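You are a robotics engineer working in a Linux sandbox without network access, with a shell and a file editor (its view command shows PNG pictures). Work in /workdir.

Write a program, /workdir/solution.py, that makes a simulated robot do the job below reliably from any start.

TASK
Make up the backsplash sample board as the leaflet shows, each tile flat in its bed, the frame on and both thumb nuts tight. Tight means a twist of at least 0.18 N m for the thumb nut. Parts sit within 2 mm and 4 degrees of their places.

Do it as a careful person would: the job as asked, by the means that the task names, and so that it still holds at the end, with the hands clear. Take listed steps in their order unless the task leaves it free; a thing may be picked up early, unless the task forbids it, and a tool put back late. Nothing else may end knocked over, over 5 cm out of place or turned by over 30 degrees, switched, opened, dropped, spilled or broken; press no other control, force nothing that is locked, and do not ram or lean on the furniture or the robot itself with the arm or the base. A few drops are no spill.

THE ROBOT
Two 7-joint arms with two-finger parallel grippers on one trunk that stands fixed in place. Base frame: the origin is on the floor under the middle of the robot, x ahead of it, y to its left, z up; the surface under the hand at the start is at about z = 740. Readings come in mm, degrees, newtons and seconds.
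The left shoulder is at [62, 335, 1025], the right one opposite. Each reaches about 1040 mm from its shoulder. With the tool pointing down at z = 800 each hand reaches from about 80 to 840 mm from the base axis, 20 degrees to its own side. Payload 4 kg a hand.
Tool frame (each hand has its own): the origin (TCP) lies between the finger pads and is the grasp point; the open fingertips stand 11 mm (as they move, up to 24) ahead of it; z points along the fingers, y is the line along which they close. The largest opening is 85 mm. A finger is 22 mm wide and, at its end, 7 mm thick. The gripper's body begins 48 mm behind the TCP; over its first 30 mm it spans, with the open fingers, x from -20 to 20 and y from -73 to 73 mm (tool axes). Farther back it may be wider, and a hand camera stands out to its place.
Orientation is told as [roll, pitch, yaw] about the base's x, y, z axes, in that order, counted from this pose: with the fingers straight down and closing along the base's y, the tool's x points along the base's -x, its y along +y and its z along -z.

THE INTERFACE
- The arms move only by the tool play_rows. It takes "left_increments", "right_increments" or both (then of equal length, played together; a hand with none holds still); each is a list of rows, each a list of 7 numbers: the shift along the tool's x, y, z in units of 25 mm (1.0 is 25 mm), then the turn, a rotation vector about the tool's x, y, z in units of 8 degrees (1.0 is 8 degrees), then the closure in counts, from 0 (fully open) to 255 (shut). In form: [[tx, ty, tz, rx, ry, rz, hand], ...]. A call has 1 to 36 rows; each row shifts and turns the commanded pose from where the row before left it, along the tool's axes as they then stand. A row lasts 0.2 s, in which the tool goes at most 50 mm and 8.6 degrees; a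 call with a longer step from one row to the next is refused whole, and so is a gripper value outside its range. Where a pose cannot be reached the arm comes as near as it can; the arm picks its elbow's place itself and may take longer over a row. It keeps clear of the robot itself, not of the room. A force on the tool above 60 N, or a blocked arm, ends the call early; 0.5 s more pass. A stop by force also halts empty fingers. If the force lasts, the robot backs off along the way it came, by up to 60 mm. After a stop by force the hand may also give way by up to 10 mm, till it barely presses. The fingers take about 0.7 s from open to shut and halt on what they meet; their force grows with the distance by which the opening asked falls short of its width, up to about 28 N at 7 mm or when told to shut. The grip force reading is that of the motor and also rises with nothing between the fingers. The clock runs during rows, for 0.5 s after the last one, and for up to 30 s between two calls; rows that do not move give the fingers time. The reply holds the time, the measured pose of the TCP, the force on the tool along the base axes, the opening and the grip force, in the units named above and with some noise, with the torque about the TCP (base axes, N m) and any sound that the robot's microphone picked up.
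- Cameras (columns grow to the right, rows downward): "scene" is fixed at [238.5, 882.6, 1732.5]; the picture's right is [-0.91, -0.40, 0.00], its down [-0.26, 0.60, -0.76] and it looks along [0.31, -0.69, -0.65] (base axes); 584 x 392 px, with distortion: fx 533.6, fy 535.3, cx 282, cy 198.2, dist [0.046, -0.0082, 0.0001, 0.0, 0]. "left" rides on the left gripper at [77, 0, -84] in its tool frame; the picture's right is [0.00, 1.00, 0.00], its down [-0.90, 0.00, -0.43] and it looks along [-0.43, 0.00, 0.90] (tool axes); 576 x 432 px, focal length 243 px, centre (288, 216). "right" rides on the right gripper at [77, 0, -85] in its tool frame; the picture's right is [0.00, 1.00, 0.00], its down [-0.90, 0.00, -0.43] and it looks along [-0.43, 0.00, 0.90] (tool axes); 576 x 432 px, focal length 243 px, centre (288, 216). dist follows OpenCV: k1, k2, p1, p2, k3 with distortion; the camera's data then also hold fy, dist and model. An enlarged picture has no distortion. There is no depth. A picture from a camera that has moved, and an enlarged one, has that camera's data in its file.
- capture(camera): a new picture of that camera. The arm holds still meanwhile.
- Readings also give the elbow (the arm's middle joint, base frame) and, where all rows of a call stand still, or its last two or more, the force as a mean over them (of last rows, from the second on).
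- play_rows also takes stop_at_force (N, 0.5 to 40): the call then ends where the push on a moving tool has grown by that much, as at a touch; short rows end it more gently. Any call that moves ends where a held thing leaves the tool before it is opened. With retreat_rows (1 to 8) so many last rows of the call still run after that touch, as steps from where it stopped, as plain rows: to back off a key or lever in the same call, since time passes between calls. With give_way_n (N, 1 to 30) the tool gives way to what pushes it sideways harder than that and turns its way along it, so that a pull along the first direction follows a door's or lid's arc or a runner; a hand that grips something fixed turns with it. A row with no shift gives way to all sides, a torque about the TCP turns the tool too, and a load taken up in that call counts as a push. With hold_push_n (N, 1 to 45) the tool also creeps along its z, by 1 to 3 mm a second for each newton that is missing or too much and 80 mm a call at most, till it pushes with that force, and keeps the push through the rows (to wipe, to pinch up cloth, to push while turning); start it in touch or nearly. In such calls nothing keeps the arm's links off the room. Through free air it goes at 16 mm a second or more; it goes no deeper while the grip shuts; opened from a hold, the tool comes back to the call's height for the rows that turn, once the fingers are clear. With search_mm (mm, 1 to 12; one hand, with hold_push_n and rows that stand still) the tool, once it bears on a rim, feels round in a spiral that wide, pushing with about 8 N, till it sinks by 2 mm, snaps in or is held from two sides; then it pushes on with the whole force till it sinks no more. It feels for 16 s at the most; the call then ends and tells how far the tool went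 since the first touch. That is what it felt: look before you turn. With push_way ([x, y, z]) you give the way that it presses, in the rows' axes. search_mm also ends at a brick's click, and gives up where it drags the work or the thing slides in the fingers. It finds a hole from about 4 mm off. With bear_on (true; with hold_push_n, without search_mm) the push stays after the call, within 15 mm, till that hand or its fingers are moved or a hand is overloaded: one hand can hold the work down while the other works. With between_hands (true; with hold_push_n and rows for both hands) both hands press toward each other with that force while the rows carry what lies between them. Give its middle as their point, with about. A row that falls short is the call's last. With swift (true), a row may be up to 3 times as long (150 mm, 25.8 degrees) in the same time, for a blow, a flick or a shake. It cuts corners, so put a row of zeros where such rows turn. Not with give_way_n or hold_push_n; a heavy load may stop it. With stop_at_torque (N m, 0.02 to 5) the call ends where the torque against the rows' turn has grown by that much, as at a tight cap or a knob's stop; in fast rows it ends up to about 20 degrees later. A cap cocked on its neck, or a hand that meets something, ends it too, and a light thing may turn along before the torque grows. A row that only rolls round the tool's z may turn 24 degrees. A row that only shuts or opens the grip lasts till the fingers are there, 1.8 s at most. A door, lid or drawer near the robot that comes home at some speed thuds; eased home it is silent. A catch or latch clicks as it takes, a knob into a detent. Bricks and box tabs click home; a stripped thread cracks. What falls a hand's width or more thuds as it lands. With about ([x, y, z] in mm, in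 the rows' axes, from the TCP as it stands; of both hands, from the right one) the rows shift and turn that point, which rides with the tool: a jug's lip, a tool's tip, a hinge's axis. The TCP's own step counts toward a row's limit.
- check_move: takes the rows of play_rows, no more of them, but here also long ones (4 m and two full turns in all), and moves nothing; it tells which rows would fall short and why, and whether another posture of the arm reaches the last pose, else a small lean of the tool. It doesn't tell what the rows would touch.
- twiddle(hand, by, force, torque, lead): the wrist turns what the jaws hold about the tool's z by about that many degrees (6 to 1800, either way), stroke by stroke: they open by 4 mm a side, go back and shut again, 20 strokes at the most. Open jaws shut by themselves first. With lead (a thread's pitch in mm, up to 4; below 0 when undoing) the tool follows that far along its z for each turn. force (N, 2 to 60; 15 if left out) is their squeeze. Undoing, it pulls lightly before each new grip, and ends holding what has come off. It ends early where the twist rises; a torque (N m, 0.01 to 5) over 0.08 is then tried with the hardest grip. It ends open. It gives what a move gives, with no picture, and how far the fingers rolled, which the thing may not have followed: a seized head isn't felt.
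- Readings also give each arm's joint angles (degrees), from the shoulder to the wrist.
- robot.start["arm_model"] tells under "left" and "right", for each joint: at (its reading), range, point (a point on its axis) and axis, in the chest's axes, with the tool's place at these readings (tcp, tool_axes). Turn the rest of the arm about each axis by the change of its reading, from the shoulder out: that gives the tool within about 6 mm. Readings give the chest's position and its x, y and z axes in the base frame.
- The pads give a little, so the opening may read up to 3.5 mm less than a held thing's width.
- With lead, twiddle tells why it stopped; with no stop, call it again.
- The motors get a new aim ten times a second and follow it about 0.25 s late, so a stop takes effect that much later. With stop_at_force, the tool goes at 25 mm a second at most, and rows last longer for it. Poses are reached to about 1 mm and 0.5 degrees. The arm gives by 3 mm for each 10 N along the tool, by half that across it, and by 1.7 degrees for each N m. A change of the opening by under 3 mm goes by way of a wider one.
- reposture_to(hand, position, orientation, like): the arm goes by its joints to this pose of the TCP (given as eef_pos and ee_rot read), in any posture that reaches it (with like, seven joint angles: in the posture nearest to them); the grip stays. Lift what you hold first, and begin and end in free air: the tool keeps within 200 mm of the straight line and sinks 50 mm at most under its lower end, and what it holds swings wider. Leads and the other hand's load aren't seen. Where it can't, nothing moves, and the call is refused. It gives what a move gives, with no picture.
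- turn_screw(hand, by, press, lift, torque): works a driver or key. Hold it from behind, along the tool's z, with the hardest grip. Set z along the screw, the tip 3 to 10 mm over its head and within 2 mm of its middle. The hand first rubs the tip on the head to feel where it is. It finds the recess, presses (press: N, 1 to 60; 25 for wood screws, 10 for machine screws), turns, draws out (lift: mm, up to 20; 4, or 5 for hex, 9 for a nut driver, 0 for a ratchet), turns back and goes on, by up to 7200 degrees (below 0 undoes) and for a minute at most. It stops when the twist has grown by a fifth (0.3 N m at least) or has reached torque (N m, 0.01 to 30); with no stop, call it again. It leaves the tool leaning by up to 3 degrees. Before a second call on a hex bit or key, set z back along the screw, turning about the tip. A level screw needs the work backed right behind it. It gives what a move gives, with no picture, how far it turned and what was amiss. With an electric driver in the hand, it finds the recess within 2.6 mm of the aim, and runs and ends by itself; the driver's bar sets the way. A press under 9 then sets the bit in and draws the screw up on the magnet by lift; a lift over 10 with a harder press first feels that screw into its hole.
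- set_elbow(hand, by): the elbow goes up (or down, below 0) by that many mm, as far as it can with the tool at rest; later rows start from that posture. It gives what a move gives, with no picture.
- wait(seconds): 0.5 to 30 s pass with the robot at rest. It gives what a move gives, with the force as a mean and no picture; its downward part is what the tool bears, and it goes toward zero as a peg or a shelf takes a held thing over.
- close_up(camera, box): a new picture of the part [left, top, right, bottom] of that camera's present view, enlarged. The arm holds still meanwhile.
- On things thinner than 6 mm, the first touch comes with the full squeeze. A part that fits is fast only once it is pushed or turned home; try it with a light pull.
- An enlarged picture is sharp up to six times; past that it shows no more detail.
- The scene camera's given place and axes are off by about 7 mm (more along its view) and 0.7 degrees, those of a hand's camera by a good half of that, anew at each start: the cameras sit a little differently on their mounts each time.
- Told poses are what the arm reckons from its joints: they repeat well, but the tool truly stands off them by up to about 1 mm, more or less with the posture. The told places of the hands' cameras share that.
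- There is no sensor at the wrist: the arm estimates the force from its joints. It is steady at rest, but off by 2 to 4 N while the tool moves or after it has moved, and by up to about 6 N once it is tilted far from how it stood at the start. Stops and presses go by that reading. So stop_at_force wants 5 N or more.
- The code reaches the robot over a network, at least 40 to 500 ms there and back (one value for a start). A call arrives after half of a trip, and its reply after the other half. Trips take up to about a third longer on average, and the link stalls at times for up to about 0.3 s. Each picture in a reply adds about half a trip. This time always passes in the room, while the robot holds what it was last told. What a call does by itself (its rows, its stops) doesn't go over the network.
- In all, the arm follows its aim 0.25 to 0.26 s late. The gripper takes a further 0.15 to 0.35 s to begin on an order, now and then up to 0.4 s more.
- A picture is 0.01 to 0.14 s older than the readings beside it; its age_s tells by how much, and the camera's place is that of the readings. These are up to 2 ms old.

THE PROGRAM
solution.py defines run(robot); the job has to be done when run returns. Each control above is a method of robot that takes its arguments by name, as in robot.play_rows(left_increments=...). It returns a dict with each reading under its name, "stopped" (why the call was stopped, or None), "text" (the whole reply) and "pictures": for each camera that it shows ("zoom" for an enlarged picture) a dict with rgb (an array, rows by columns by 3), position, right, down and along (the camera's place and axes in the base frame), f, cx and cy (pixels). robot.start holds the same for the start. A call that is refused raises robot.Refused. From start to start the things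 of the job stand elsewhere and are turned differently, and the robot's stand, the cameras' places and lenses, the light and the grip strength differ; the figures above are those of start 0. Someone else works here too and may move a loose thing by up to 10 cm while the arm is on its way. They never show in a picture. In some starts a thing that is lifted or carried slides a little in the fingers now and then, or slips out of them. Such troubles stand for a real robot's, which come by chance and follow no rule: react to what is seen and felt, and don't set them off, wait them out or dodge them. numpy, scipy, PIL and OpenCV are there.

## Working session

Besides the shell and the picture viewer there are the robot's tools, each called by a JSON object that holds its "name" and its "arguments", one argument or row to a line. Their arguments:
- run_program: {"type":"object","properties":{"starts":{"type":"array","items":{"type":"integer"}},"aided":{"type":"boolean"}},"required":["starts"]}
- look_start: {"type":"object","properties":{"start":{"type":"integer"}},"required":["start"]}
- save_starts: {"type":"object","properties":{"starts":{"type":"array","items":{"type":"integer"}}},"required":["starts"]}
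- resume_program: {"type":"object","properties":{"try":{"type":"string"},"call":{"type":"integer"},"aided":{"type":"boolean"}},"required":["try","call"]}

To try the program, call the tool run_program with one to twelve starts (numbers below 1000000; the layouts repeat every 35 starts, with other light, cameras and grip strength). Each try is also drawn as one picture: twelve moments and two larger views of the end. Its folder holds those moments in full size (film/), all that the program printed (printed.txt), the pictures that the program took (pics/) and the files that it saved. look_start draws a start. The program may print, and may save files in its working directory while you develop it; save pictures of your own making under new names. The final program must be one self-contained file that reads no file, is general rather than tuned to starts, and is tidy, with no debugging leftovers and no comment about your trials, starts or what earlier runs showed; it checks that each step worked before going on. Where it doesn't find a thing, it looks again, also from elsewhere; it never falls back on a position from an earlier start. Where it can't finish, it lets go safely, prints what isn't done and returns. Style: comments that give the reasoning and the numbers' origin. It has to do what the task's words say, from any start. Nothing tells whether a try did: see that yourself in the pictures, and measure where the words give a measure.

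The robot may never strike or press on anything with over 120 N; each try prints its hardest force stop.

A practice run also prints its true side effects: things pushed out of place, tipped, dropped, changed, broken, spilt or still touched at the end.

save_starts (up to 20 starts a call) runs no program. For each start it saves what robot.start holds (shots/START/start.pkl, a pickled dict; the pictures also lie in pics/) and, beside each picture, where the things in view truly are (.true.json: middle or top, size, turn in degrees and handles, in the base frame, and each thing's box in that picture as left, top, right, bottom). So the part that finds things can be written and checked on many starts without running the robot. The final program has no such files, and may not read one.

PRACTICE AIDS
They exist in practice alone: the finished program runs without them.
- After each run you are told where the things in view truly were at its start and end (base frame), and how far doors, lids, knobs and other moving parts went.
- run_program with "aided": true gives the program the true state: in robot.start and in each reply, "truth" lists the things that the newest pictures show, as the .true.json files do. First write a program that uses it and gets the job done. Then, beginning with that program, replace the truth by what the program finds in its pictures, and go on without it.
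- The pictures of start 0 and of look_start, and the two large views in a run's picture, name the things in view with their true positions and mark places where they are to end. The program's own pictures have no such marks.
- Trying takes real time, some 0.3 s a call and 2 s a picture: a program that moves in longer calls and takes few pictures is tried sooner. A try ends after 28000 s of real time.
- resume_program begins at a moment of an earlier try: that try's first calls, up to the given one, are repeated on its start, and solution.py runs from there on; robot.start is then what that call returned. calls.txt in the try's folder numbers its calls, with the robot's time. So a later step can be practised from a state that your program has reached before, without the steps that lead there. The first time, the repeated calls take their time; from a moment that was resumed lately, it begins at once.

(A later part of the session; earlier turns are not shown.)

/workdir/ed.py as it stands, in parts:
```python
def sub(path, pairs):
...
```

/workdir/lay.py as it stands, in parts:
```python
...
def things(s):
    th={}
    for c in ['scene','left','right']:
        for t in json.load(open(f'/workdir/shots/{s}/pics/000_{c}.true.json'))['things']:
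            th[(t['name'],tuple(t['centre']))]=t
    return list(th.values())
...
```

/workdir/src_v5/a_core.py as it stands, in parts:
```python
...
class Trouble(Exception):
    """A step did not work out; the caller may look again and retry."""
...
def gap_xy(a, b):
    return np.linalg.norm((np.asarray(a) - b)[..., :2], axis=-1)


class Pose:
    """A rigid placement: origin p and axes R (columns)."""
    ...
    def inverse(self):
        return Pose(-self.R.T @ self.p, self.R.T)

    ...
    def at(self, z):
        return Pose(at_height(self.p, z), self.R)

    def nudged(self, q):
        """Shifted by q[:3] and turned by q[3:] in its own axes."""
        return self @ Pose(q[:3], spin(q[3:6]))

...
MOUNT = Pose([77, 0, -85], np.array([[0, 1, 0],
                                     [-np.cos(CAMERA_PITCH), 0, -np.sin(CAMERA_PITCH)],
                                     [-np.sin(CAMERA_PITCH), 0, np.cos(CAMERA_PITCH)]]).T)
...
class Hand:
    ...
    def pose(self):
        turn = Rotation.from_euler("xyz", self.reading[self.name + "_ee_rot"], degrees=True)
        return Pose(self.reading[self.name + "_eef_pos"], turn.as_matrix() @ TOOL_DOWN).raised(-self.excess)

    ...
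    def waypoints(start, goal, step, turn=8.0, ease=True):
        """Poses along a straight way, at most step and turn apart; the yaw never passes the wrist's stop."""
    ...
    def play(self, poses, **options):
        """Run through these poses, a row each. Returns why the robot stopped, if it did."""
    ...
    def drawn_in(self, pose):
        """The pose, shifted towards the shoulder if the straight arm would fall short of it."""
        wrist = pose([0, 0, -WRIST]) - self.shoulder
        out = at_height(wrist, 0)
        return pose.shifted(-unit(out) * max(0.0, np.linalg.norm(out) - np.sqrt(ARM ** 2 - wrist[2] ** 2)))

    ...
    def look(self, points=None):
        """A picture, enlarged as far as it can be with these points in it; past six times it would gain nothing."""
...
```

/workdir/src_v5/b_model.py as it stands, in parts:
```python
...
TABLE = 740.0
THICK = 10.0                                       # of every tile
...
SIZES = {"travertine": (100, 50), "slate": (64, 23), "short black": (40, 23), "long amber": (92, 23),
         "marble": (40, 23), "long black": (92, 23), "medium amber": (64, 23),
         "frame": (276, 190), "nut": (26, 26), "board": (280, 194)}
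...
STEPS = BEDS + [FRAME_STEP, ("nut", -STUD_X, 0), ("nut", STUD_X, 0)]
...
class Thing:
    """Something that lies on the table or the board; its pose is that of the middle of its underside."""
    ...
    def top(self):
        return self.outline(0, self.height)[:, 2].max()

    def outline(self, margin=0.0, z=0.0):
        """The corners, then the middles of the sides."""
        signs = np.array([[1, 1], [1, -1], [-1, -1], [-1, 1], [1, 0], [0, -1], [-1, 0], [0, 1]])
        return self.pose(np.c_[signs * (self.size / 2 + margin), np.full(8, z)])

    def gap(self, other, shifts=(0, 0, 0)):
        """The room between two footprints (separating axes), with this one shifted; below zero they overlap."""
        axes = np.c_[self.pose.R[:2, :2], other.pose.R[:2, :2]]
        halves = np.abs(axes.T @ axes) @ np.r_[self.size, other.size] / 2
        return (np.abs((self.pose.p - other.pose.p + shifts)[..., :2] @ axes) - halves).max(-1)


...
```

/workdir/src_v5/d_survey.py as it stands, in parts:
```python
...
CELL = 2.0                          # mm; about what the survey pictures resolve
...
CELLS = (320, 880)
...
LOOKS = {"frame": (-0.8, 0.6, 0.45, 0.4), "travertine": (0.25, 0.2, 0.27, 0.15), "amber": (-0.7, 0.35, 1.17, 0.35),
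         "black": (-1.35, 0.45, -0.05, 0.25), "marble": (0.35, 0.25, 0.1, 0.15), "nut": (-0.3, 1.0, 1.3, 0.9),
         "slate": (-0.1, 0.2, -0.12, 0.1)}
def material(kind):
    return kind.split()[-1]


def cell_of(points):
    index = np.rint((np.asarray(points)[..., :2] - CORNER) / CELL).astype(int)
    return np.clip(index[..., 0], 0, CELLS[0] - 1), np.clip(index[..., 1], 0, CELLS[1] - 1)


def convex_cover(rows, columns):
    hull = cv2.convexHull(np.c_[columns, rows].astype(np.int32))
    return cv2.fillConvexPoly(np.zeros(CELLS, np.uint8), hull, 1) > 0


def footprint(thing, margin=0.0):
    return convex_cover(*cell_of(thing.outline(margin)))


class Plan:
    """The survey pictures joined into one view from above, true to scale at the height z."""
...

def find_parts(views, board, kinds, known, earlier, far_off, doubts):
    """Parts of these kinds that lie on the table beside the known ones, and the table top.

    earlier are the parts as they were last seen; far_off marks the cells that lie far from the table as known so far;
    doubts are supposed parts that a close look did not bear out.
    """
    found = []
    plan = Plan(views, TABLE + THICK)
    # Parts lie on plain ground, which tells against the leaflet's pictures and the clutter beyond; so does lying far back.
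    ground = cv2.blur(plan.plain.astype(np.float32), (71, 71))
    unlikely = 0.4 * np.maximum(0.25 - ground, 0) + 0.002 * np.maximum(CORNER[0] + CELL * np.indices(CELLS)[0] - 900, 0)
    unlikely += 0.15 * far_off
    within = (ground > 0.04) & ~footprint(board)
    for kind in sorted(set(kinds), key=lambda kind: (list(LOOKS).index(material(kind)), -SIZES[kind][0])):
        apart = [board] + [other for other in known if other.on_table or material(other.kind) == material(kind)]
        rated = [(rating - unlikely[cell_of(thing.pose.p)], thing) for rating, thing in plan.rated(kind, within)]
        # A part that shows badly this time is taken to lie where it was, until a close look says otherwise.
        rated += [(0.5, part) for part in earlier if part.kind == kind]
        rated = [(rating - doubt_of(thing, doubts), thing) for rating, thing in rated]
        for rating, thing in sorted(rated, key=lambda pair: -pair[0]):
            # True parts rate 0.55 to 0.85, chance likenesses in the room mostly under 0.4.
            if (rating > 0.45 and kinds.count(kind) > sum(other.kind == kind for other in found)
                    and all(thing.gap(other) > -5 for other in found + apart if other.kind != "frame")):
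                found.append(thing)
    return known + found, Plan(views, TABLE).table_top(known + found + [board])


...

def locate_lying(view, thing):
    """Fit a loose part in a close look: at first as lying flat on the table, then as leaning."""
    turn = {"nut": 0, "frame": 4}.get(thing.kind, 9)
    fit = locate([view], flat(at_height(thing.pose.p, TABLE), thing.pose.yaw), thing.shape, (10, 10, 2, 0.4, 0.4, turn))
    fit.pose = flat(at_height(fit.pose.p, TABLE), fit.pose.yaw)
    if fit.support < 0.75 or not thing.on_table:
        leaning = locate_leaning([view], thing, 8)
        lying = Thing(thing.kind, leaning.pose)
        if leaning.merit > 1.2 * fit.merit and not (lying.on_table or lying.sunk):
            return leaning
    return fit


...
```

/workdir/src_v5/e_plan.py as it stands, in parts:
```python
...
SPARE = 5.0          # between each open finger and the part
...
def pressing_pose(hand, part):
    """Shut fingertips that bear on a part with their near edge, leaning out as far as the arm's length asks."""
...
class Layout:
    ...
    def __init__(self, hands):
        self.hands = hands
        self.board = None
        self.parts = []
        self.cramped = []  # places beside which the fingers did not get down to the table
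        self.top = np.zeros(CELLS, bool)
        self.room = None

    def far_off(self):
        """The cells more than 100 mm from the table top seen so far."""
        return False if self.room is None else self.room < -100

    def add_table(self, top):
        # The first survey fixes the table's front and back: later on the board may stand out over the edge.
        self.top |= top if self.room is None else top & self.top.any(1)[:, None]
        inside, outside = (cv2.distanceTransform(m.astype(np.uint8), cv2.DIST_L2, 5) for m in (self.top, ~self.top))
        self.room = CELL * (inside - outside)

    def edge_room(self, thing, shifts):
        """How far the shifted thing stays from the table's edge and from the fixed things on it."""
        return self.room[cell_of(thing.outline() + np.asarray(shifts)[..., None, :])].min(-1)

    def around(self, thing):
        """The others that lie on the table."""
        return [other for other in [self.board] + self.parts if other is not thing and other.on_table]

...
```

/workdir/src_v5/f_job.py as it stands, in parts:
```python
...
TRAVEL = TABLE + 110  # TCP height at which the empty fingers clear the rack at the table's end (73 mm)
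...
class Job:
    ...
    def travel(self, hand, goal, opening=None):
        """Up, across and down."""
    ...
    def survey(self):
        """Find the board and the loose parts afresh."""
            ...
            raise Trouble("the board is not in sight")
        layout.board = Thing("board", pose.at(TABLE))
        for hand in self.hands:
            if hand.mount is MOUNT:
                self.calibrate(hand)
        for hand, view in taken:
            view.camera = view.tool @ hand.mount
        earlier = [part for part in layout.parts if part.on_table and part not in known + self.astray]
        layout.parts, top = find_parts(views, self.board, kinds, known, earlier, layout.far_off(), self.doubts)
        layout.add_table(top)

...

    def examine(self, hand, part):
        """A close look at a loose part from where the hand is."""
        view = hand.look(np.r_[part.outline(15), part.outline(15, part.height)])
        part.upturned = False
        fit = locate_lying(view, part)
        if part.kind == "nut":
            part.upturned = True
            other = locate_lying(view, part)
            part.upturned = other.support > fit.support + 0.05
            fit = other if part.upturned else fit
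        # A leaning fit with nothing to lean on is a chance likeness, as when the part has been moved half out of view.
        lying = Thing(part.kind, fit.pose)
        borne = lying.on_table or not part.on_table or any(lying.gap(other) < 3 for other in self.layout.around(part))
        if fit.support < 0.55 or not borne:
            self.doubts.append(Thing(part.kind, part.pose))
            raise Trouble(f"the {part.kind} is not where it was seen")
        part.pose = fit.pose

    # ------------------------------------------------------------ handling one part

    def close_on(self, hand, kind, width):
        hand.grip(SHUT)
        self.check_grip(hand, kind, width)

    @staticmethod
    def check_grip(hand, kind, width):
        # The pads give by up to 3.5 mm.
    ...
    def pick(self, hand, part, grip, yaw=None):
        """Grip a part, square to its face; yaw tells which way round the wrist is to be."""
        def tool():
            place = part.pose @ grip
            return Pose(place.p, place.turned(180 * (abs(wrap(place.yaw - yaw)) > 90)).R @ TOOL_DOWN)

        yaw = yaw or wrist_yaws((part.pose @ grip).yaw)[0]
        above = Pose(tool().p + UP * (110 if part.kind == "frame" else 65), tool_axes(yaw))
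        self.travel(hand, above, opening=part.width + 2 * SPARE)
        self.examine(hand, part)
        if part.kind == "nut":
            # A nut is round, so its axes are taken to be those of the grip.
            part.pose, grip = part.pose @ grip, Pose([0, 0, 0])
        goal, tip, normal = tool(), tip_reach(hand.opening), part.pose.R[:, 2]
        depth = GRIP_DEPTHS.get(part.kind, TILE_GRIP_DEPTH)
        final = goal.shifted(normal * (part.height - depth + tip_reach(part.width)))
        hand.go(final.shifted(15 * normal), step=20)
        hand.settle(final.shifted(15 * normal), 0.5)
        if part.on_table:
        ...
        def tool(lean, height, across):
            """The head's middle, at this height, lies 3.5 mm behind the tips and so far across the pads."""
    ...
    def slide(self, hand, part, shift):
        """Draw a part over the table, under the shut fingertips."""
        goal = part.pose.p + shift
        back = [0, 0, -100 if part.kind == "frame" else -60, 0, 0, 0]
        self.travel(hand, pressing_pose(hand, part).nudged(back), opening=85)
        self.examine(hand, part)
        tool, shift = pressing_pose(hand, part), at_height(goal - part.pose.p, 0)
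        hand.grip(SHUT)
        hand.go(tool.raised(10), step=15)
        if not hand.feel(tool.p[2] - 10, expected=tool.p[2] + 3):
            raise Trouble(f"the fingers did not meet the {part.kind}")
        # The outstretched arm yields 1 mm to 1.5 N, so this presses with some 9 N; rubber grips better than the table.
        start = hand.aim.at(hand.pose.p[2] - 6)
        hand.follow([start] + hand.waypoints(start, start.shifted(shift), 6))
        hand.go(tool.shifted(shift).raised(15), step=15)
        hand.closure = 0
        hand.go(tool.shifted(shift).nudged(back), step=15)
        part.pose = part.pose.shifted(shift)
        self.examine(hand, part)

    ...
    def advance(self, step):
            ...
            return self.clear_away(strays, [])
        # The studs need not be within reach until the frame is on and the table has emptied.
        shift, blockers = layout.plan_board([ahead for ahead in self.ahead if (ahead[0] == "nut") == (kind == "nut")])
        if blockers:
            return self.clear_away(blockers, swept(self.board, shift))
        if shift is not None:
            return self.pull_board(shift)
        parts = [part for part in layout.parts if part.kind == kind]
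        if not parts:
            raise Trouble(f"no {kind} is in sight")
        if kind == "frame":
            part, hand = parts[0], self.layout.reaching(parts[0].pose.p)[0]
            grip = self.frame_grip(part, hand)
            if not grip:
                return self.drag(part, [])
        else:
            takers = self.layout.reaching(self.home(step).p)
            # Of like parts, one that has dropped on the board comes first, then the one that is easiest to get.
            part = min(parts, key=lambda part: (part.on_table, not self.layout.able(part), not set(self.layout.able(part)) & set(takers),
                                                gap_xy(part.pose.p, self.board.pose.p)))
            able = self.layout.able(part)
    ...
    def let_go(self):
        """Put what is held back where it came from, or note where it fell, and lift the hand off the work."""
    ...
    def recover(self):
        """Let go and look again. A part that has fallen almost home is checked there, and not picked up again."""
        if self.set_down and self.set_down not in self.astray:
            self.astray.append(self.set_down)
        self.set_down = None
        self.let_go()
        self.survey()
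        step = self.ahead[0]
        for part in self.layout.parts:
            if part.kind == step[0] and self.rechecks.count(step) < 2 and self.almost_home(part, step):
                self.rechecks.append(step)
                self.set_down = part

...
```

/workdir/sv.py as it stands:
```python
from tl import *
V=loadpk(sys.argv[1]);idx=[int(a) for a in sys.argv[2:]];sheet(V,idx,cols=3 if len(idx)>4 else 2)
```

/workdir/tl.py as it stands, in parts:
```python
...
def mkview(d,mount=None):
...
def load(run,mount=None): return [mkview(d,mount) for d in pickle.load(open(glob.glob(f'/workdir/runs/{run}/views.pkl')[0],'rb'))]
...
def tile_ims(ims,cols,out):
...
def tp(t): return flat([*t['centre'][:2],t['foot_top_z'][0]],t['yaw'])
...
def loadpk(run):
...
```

```bash
cd /workdir; cat > /tmp/e4.py <<'E'
import sys; sys.path.insert(0,'/workdir')
from ed import sub
sub('src/d_survey.py',[
(("def find_parts(","        # A part that shows badly"),'''def find_parts(views, board, kinds, known, earlier, outside, doubts):
    """Parts of these kinds that lie on the table beside the known ones, and the table top.

    earlier are the parts as they were last seen; outside tells how far each cell lies beyond the table as known;
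    doubts are supposed parts that a close look did not bear out.
    """
    def unlikely(thing):
        """Parts have plain ground round them, unlike the leaflet's pictures and the clutter, and lie not far back."""
        plain = plan.plain[footprint(thing, 32) & ~footprint(thing, 10)].mean()
        return (0.7 * max(0.0, 0.3 - plain) + 0.002 * max(0.0, thing.pose.p[0] - 900)
                + 0.005 * min(outside[cell_of(thing.pose.p)], 30))

    found = []
    plan = Plan(views, TABLE + THICK)
    within = (cv2.blur(plan.plain.astype(np.float32), (71, 71)) > 0.04) & ~footprint(board)
    for kind in sorted(set(kinds), key=lambda kind: (list(LOOKS).index(material(kind)), -SIZES[kind][0])):
        apart = [board] + [other for other in known if other.on_table or material(other.kind) == material(kind)]
        rated = [(rating - unlikely(thing), thing) for rating, thing in plan.rated(kind, within) if rating > 0.4]
'''),
("""            # True parts rate 0.55 to 0.85, chance likenesses in the room mostly under 0.4.
            if (rating > 0.45 and""","""            # True parts rate 0.45 to 0.85, chance likenesses in the room mostly under 0.4.
            if (rating > 0.42 and"""),
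('''def locate_lying(view, thing):
    """Fit a loose part in a close look: at first as lying flat on the table, then as leaning."""
''','''def locate_lying(view, thing, others):
    """Fit a loose part in a close look: at first as lying flat on the table, then as leaning on one of the others."""
'''),
("""        if leaning.merit > 1.2 * fit.merit and not (lying.on_table or lying.sunk):
""","""        borne = not thing.on_table or any(lying.gap(other) < 3 for other in others)
        if leaning.merit > 1.2 * fit.merit and borne and not (lying.on_table or lying.sunk):
"""),
])
sub('src/e_plan.py',[
("""        self.room = None

""","""        self.room = None                # for each cell, how far it lies inside the table top
        self.outside = np.zeros(CELLS)  # and how far beyond the table's outline

"""),
(("    def far_off(self):","    def edge_room("),'''    def add_table(self, top):
        def depth(cells):
            return CELL * cv2.distanceTransform(cells.astype(np.uint8), cv2.DIST_L2, 5)

        # The first survey fixes the outline: later on, the board may stand out over the table's edge.
        if self.room is None:
            self.outside = depth(~convex_cover(*np.nonzero(top)))
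        self.top |= top & (self.outside == 0)
        self.room = depth(self.top) - depth(~self.top)

'''),
])
sub('src/f_job.py',[
("layout.far_off()","layout.outside"),
(("    def examine(self, hand, part):","    # ------------------------------------------------------------ handling one part"),'''    def disproved(self, part):
        """Note that a supposed part is not there; then there may be no bare table under it either."""
        self.doubts.append(Thing(part.kind, part.pose))
        self.layout.top &= ~footprint(part, 20)
        return Trouble(f"the {part.kind} is not where it was seen")

    def examine(self, hand, part):
        """A close look at a loose part from where the hand is."""
        view, others = hand.look(np.r_[part.outline(15), part.outline(15, part.height)]), self.layout.around(part)
        part.upturned = False
        fit = locate_lying(view, part, others)
        if part.kind == "nut":
            part.upturned = True
            other = locate_lying(view, part, others)
            part.upturned = other.support > fit.support + 0.05
            fit = other if part.upturned else fit
        if fit.support < 0.55:
            raise self.disproved(part)
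        part.pose = fit.pose

    def approach(self, hand, part, goal, opening):
        """Come down over a part and examine it; gently, since the survey may have mistaken something taller for it."""
        self.travel(hand, goal.at(max(goal.p[2], TRAVEL)), opening)
        if hand.play(hand.waypoints(hand.aim, hand.drawn_in(goal), 5, ease=False), stop_at_force=12):
            raise self.disproved(part)
        self.examine(hand, part)

'''),
("""        self.travel(hand, above, opening=part.width + 2 * SPARE)
        self.examine(hand, part)
""","""        self.approach(hand, part, above, part.width + 2 * SPARE)
"""),
("""        self.travel(hand, pressing_pose(hand, part).nudged(back), opening=85)
        self.examine(hand, part)
""","""        self.approach(hand, part, pressing_pose(hand, part).nudged(back), 85)
"""),
("""        self.let_go()
        self.survey()
""","""        self.let_go()
        self.survey()
        if len(self.layout.parts) < len(self.ahead):
            self.survey()
"""),
])
E
python3 /tmp/e4.py; cat t25.py; cat lay.py | head -30
```

```text
# first surveys of saved runs: parts found vs truth, table front
from tl import *
import lay
for run in sys.argv[1:]:
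    s=int(run.split('start')[1]); V=[]
    f=open(f'runs/{run}/views.pk','rb')
    while len(V)<12:
        d=pickle.load(f); d['rgb']=cv2.imdecode(d['rgb'],1); V.append(d)
    M={d['hand']:Pose(*d['tool']).inverse()@Pose(*d['camera']) for d in V[11:]}
    views=[mkview(d) for d in V[:5]]
    T={}
    for d in V[:5]:
        for t in d['truth'] or []: T[t['name'],tuple(np.round(t['centre']))]=t
    T=list(T.values()); b=[t for t in T if 'board' in t['name']][0]
    board=Thing('board',tp(b)); kinds=[st[0] for st in STEPS]
    parts,top=find_parts(views,board,kinds,[],[],True,[])
    bad=[(p.kind,p.pose.p[:2].round(),round(min(gap_xy(t['centre'],p.pose.p) for t in T if abs(t['size'][0]-p.size[0])<3))) for p in parts if min(gap_xy(t['centre'],p.pose.p) for t in T if abs(t['size'][0]-p.size[0])<3)>9]
    j=cell_of(board.pose.p)[1]; xs=[CORNER[0]+CELL*np.flatnonzero(top[:,k]).min() for k in(j-60,j,j+60) if top[:,k].any()]
    print(run,len(parts),'bad',bad,'front',xs,'board near',board.outline()[:,0].min().round())
import json,pickle,numpy as np,cv2,sys
def things(s):
    th={}
    for c in ['scene','left','right']:
        for t in json.load(open(f'/workdir/shots/{s}/pics/000_{c}.true.json'))['things']:
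            th[(t['name'],tuple(t['centre']))]=t
    return list(th.values())
if __name__=='__main__':
  ims=[]
  for s in range(int(sys.argv[1]),int(sys.argv[2])):
    k=0.34
    im=np.full((int(680*k),int(1500*k),3),255,np.uint8)
    def uv(x,y): return (int((750-y)*k*16),int((1100-x)*k*16))
    for sy in (335,-335): cv2.circle(im,uv(62,sy),int(722*k*16),(200,200,255),1,cv2.LINE_AA,4)
    for t in things(s):
        l,w=t['size'][:2];a=np.radians(t['yaw']);c=np.array(t['centre'][:2])
        R=np.array([[np.cos(a),-np.sin(a)],[np.sin(a),np.cos(a)]])
        p=[c+R@[i*l/2,j*w/2] for i,j in((1,1),(1,-1),(-1,-1),(-1,1))]
        n=t['name'];col=(0,0,0) if 'board' in n else (0,100,160) if 'frame' in n else (0,160,200) if 'nut' in n else (200,0,0) if 'strip' in n or 'trav' in n else (0,160,0)
        cv2.polylines(im,[np.array([uv(*q) for q in p])],True,col,1,cv2.LINE_AA,4)
        if 'board' in n: cv2.line(im,uv(*p[1]),uv(*p[2]),(0,0,255),2,cv2.LINE_AA,4)
    cv2.putText(im,str(s),(3,14),0,.5,(0,0,0));cv2.rectangle(im,(0,0),im.shape[1::-1],(0,0,0))
    ims.append(im)
  while len(ims)%3: ims.append(ims[0]*0)
  cv2.imwrite('pics/lay.png',np.vstack([np.hstack(ims[i:i+3]) for i in range(0,len(ims),3)]))
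```

```bash
cd /workdir; cat > /tmp/e5.py <<'E'
import sys; sys.path.insert(0,'/workdir')
from ed import sub
sub('src/f_job.py',[
("""        if not parts:
            raise Trouble(f"no {kind} is in sight")
""","""        if not parts:
            # Perhaps the true one has been doubted.
            self.doubts = [doubt for doubt in self.doubts if doubt.kind != kind]
            raise Trouble(f"no {kind} is in sight")
"""),
])
E
python3 /tmp/e5.py; sed -i 's/\[\],\[\],True,\[\])/[],[],np.zeros(CELLS),[])/' t25.py; ls runs/*/views.pk | cut -d/ -f2 | grep -v -E "^02[12]|^020" | tr '\n' ' '; (python3 t25.py 022_start{32,13,14,16,17,18,23,24,25,28,29,30} >/tmp/a1 & python3 t25.py 020_start{1,3,4,7,8,9,10,11,12,19} > /tmp/a2; wait); cat /tmp/a1 /tmp/a2 | cut -c1-80
```

```text
014_start0 014_start8 015_start15 015_start2 015_start20 015_start21 015_start26 015_start8 016_start14 016_start19 016_start20 016_start21 016_start22 016_start26 016_start27 016_start5 016_start6 016_start8 018_start22 019_start22 022_start32 12 bad [] front [np.float64(494.0), np.float64(496.0), np.float64(49
022_start13 13 bad [] front [np.float64(496.0), np.float64(490.0), np.float64(49
022_start14 13 bad [] front [np.float64(494.0), np.float64(490.0), np.float64(49
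022_start16 13 bad [('travertine', array([ 680., -474.]), 10), ('short black', a
022_start17 10 bad [('long black', array([ 584., -158.]), 9)] front [np.float64(
022_start18 13 bad [] front [np.float64(496.0), np.float64(494.0), np.float64(49
022_start23 13 bad [] front [np.float64(490.0), np.float64(490.0), np.float64(49
022_start24 13 bad [] front [np.float64(496.0), np.float64(496.0), np.float64(49
022_start25 13 bad [] front [np.float64(490.0), np.float64(492.0), np.float64(49
022_start28 12 bad [] front [np.float64(486.0), np.float64(484.0), np.float64(48
022_start29 13 bad [('nut', array([502., 250.]), 9)] front [np.float64(486.0), n
022_start30 13 bad [] front [np.float64(486.0), np.float64(486.0), np.float64(48
020_start1 13 bad [] front [np.float64(488.0), np.float64(492.0), np.float64(492
020_start3 13 bad [] front [np.float64(498.0), np.float64(498.0), np.float64(498
020_start4 13 bad [] front [np.float64(492.0), np.float64(492.0), np.float64(492
020_start7 13 bad [] front [np.float64(486.0), np.float64(488.0), np.float64(488
020_start8 13 bad [] front [np.float64(488.0), np.float64(488.0), np.float64(488
020_start9 13 bad [] front [np.float64(492.0), np.float64(494.0), np.float64(494
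020_start10 13 bad [] front [np.float64(496.0), np.float64(496.0), np.float64(49
020_start11 13 bad [] front [np.float64(490.0), np.float64(492.0), np.float64(49
020_start12 13 bad [] front [np.float64(492.0), np.float64(492.0), np.float64(49
020_start19 13 bad [] front [np.float64(490.0), np.float64(498.0), np.float64(49
```

```bash
cd /workdir; cat > t25.py <<'E'
# first surveys of saved runs: parts found vs truth
from tl import *
import collections
for run in sys.argv[1:]:
    V=loadpk(run); M={v.d['hand']:v.tool.inverse()@v.camera for v in V[11:]}
    views=V[:5]
    for v in views: v.camera=v.tool@M.get(v.d['hand'],MOUNT)
    T={}
    for v in views:
        for t in v.d['truth'] or []: T[t['name'],tuple(np.round(t['centre']))]=t
    T=list(T.values()); b=[t for t in T if 'board' in t['name']][0]
    board=Thing('board',tp(b)); kinds=[st[0] for st in STEPS]
    parts,top=find_parts(views,board,kinds,[],[],np.zeros(CELLS),[])
    bad=[(p.kind,p.pose.p[:2].round(),round(min(gap_xy(t['centre'],p.pose.p) for t in T if abs(t['size'][0]-p.size[0])<3))) for p in parts if min(gap_xy(t['centre'],p.pose.p) for t in T if abs(t['size'][0]-p.size[0])<3)>9]
    print(run,len(parts),'bad',bad,'missing',list(collections.Counter(kinds)-collections.Counter(p.kind for p in parts)))
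E
(python3 t25.py 022_start{32,13,14,16,17,18,23,24,25,28,29,30} 015_start{15,2} 016_start{20,21} >/tmp/a1 & python3 t25.py 020_start{1,3,4,7,8,9,10,11,12,19} 014_start0 016_start{22,26,27,5,6} > /tmp/a2; wait); cat /tmp/a1 /tmp/a2 | grep -v "13 bad \[\] missing \[\]"; python3 sv.py 022_start17 0 1 3 4
```

```text
022_start28 12 bad [] missing ['marble']
```

```bash
cd /workdir; rm -rf src_v6; cp -r src src_v6; awk 'length>120{print FILENAME":"FNR": "$0}' src/[a-z]_*.py
```

```text
src/b_model.py:34:     return float(np.interp(opening, [0, 11, 21, 28, 38, 52, 58, 72, 85], [24.3, 24.6, 24.3, 23.9, 22.8, 20.9, 19.6, 16.1, 11.2]))
src/b_model.py:104:         blocks += [Block(tool, (-12.5, 12.5), (s * (half + (0.6 if held else -1)), s * (half + 9)), (tip - 42, tip + 1)),
src/b_model.py:164:         self.points, self.halves, self.outs, self.upper, self.lower, self.nexts = np.array(self.pieces, float).transpose(1, 0, 2)
src/b_model.py:182:     """What shows of the board: the ribs round the empty beds and the tiles in the others, or the frame once it is on."""
src/c_edges.py:85:             strength = cv2.GaussianBlur(cv2.dilate(strength, np.ones((1, 2 * int(width / 2) + 1))), (0, 1), max(0.5, 0.7 * width))
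src/c_edges.py:86:             columns = np.clip(np.rint(trials @ rate.T / p.step).astype(int) + len(p.offsets) // 2, 0, len(p.offsets) - 1)
src/c_edges.py:92:         cloud = np.linalg.cholesky(np.linalg.inv(moves.T @ moves / len(moves) / (0.6 * blur) ** 2 + np.diag((spread / 3) ** -2.0)))
src/c_edges.py:160:         mount, board, miss = MOUNT.nudged(q[3:]), board.nudged(np.r_[q[:2], 0, 0, 0, q[2]]), np.median(np.abs(misses(q)))
src/d_survey.py:53:             slopes[:, taken] = np.array(np.gradient(cv2.remap(view.tones, uv, None, cv2.INTER_LINEAR), axis=(0, 1)))[:, taken]
src/d_survey.py:58:         self.edges = [cv2.blur(cv2.dilate(c / (c + 5) * (c / (strongest + 1e-3)) ** 4, np.ones((3, 3))), (3, 3)) for c in change]
src/d_survey.py:61:         _, self.patches, stats, _ = cv2.connectedComponentsWithStats(cv2.morphologyEx(smooth, cv2.MORPH_OPEN, np.ones((3, 3))),
src/d_survey.py:110:         away = np.linalg.norm(self.plain_cells - cell_of(thing.pose.p), axis=1) + 200 * (self.source[tuple(self.plain_cells.T)] != source)
src/d_survey.py:116:         return (0.05 * ((colour.mean() - light) / light_range) ** 2 + 0.05 * ((colour[0] - colour[2] - warmth) / warmth_range) ** 2
src/e_plan.py:149:         effort = np.linalg.norm(shifts, axis=1) + np.select([can_take(takers), can_take(self.hands)], [0, HANDLING], partway)
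src/e_plan.py:158:             efforts.append(np.where(in_reach(hand, wrist, -10) & in_reach(hand, wrist + shifts, -5), effort + 3 * tool.tilt, np.inf))
src/f_job.py:12: IN_HAND = {"frame": [((0, 0, -0.5, 0, 0, 0), (1.5, 1.2, 2.5, 2.5, 1, 0.7)), ((0, 0, -4, 0, 0, 0), (2, 1.2, 3, 4, 3, 1))],
src/f_job.py:125:             found = lost.kind in kinds and self.seek(lost, others + [Thing(step[0], self.home(step)) for step in self.done])
src/f_job.py:181:         fits = [locate([view], (view.tool @ hand.gripped @ grip).nudged(np.array(move, float)), shape, spread, held=True)
src/f_job.py:282:             obstacles.append((Thing("stud", self.home(step), SIZES["nut"] if step in self.done else (6, 6)), TABLE + STUD + 2))
src/f_job.py:306:             bends = [straight[len(straight) * share // 4].shifted(aside * by) for share in (1, 2, 3) for by in (-80, -40, 40, 80)]
src/f_job.py:346:         """Put down the upturned nut that the hand holds and right it, in two swings: on to its rim, on to its collar."""
src/f_job.py:441:             grips, width, tips, most = [flat([x, y, 0], 90) for x in (STUD_X, -STUD_X) for y in (0, 35, -35)], 26, RIB + 0.8, 80
src/f_job.py:564:         hand = min(self.layout.reaching(self.home(step).p), key=lambda hand: (not hand.excess, hand is not self.working))
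src/f_job.py:580:             fit = max((locate(views[1:], start, SHAPES[kind], (6, 6, 5, 12, 7, 7)) for start in (home.raised(2), lying)),
src/f_job.py:631:             fit = max((locate(views, start, SHAPES["frame"], (4, 4, 5, 3, 2, 2)) for start in (home.raised(2), frame.pose)),
src/f_job.py:692:             goal = Pose(self.home(step).p + UP * (max(rise, 0) + nut.height - GRIP_DEPTHS["nut"] + tip_reach(26)), tool_axes(180))
src/f_job.py:738:             part = min(parts, key=lambda part: (part.on_table, not self.layout.able(part), not set(self.layout.able(part)) & set(takers),
```

```bash
cd /workdir; cat > t33.py <<'E'
from tl import *
ims=[]
for s in (0,5,11,17,23,30,33,34):
    im=cv2.imread(f'shots/{s}/pics/000_scene.png'); ims.append(im)
tile_ims(ims,3,'pics/s.png')
E
ls shots | wc -l; python3 - <<'E'
import sys; sys.argv=['x']
exec(open('/workdir/tl.py').read())
import os; os.chdir('/workdir')
ims=[]
for run in ['022_start%d'%s for s in (13,14,16,17,18,23,24,25,28,29,30,32)]:
    f=open(f'runs/{run}/views.pk','rb'); V=[]
    for i in range(12):
        d=pickle.load(f); d['rgb']=cv2.imdecode(d['rgb'],1); V.append(mkview(d))
    v=min(V[:4],key=lambda v:abs(v.camera.p[1]-Pose(*V[11].d['board']).p[1]-60))
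    im=np.rot90(v.rgb[:,:170,::-1],-1); ims.append(cv2.resize(np.ascontiguousarray(im),None,fx=1.4,fy=1.4))
tile_ims(ims,3,'pics/s.png')
E
```

```text
35
```

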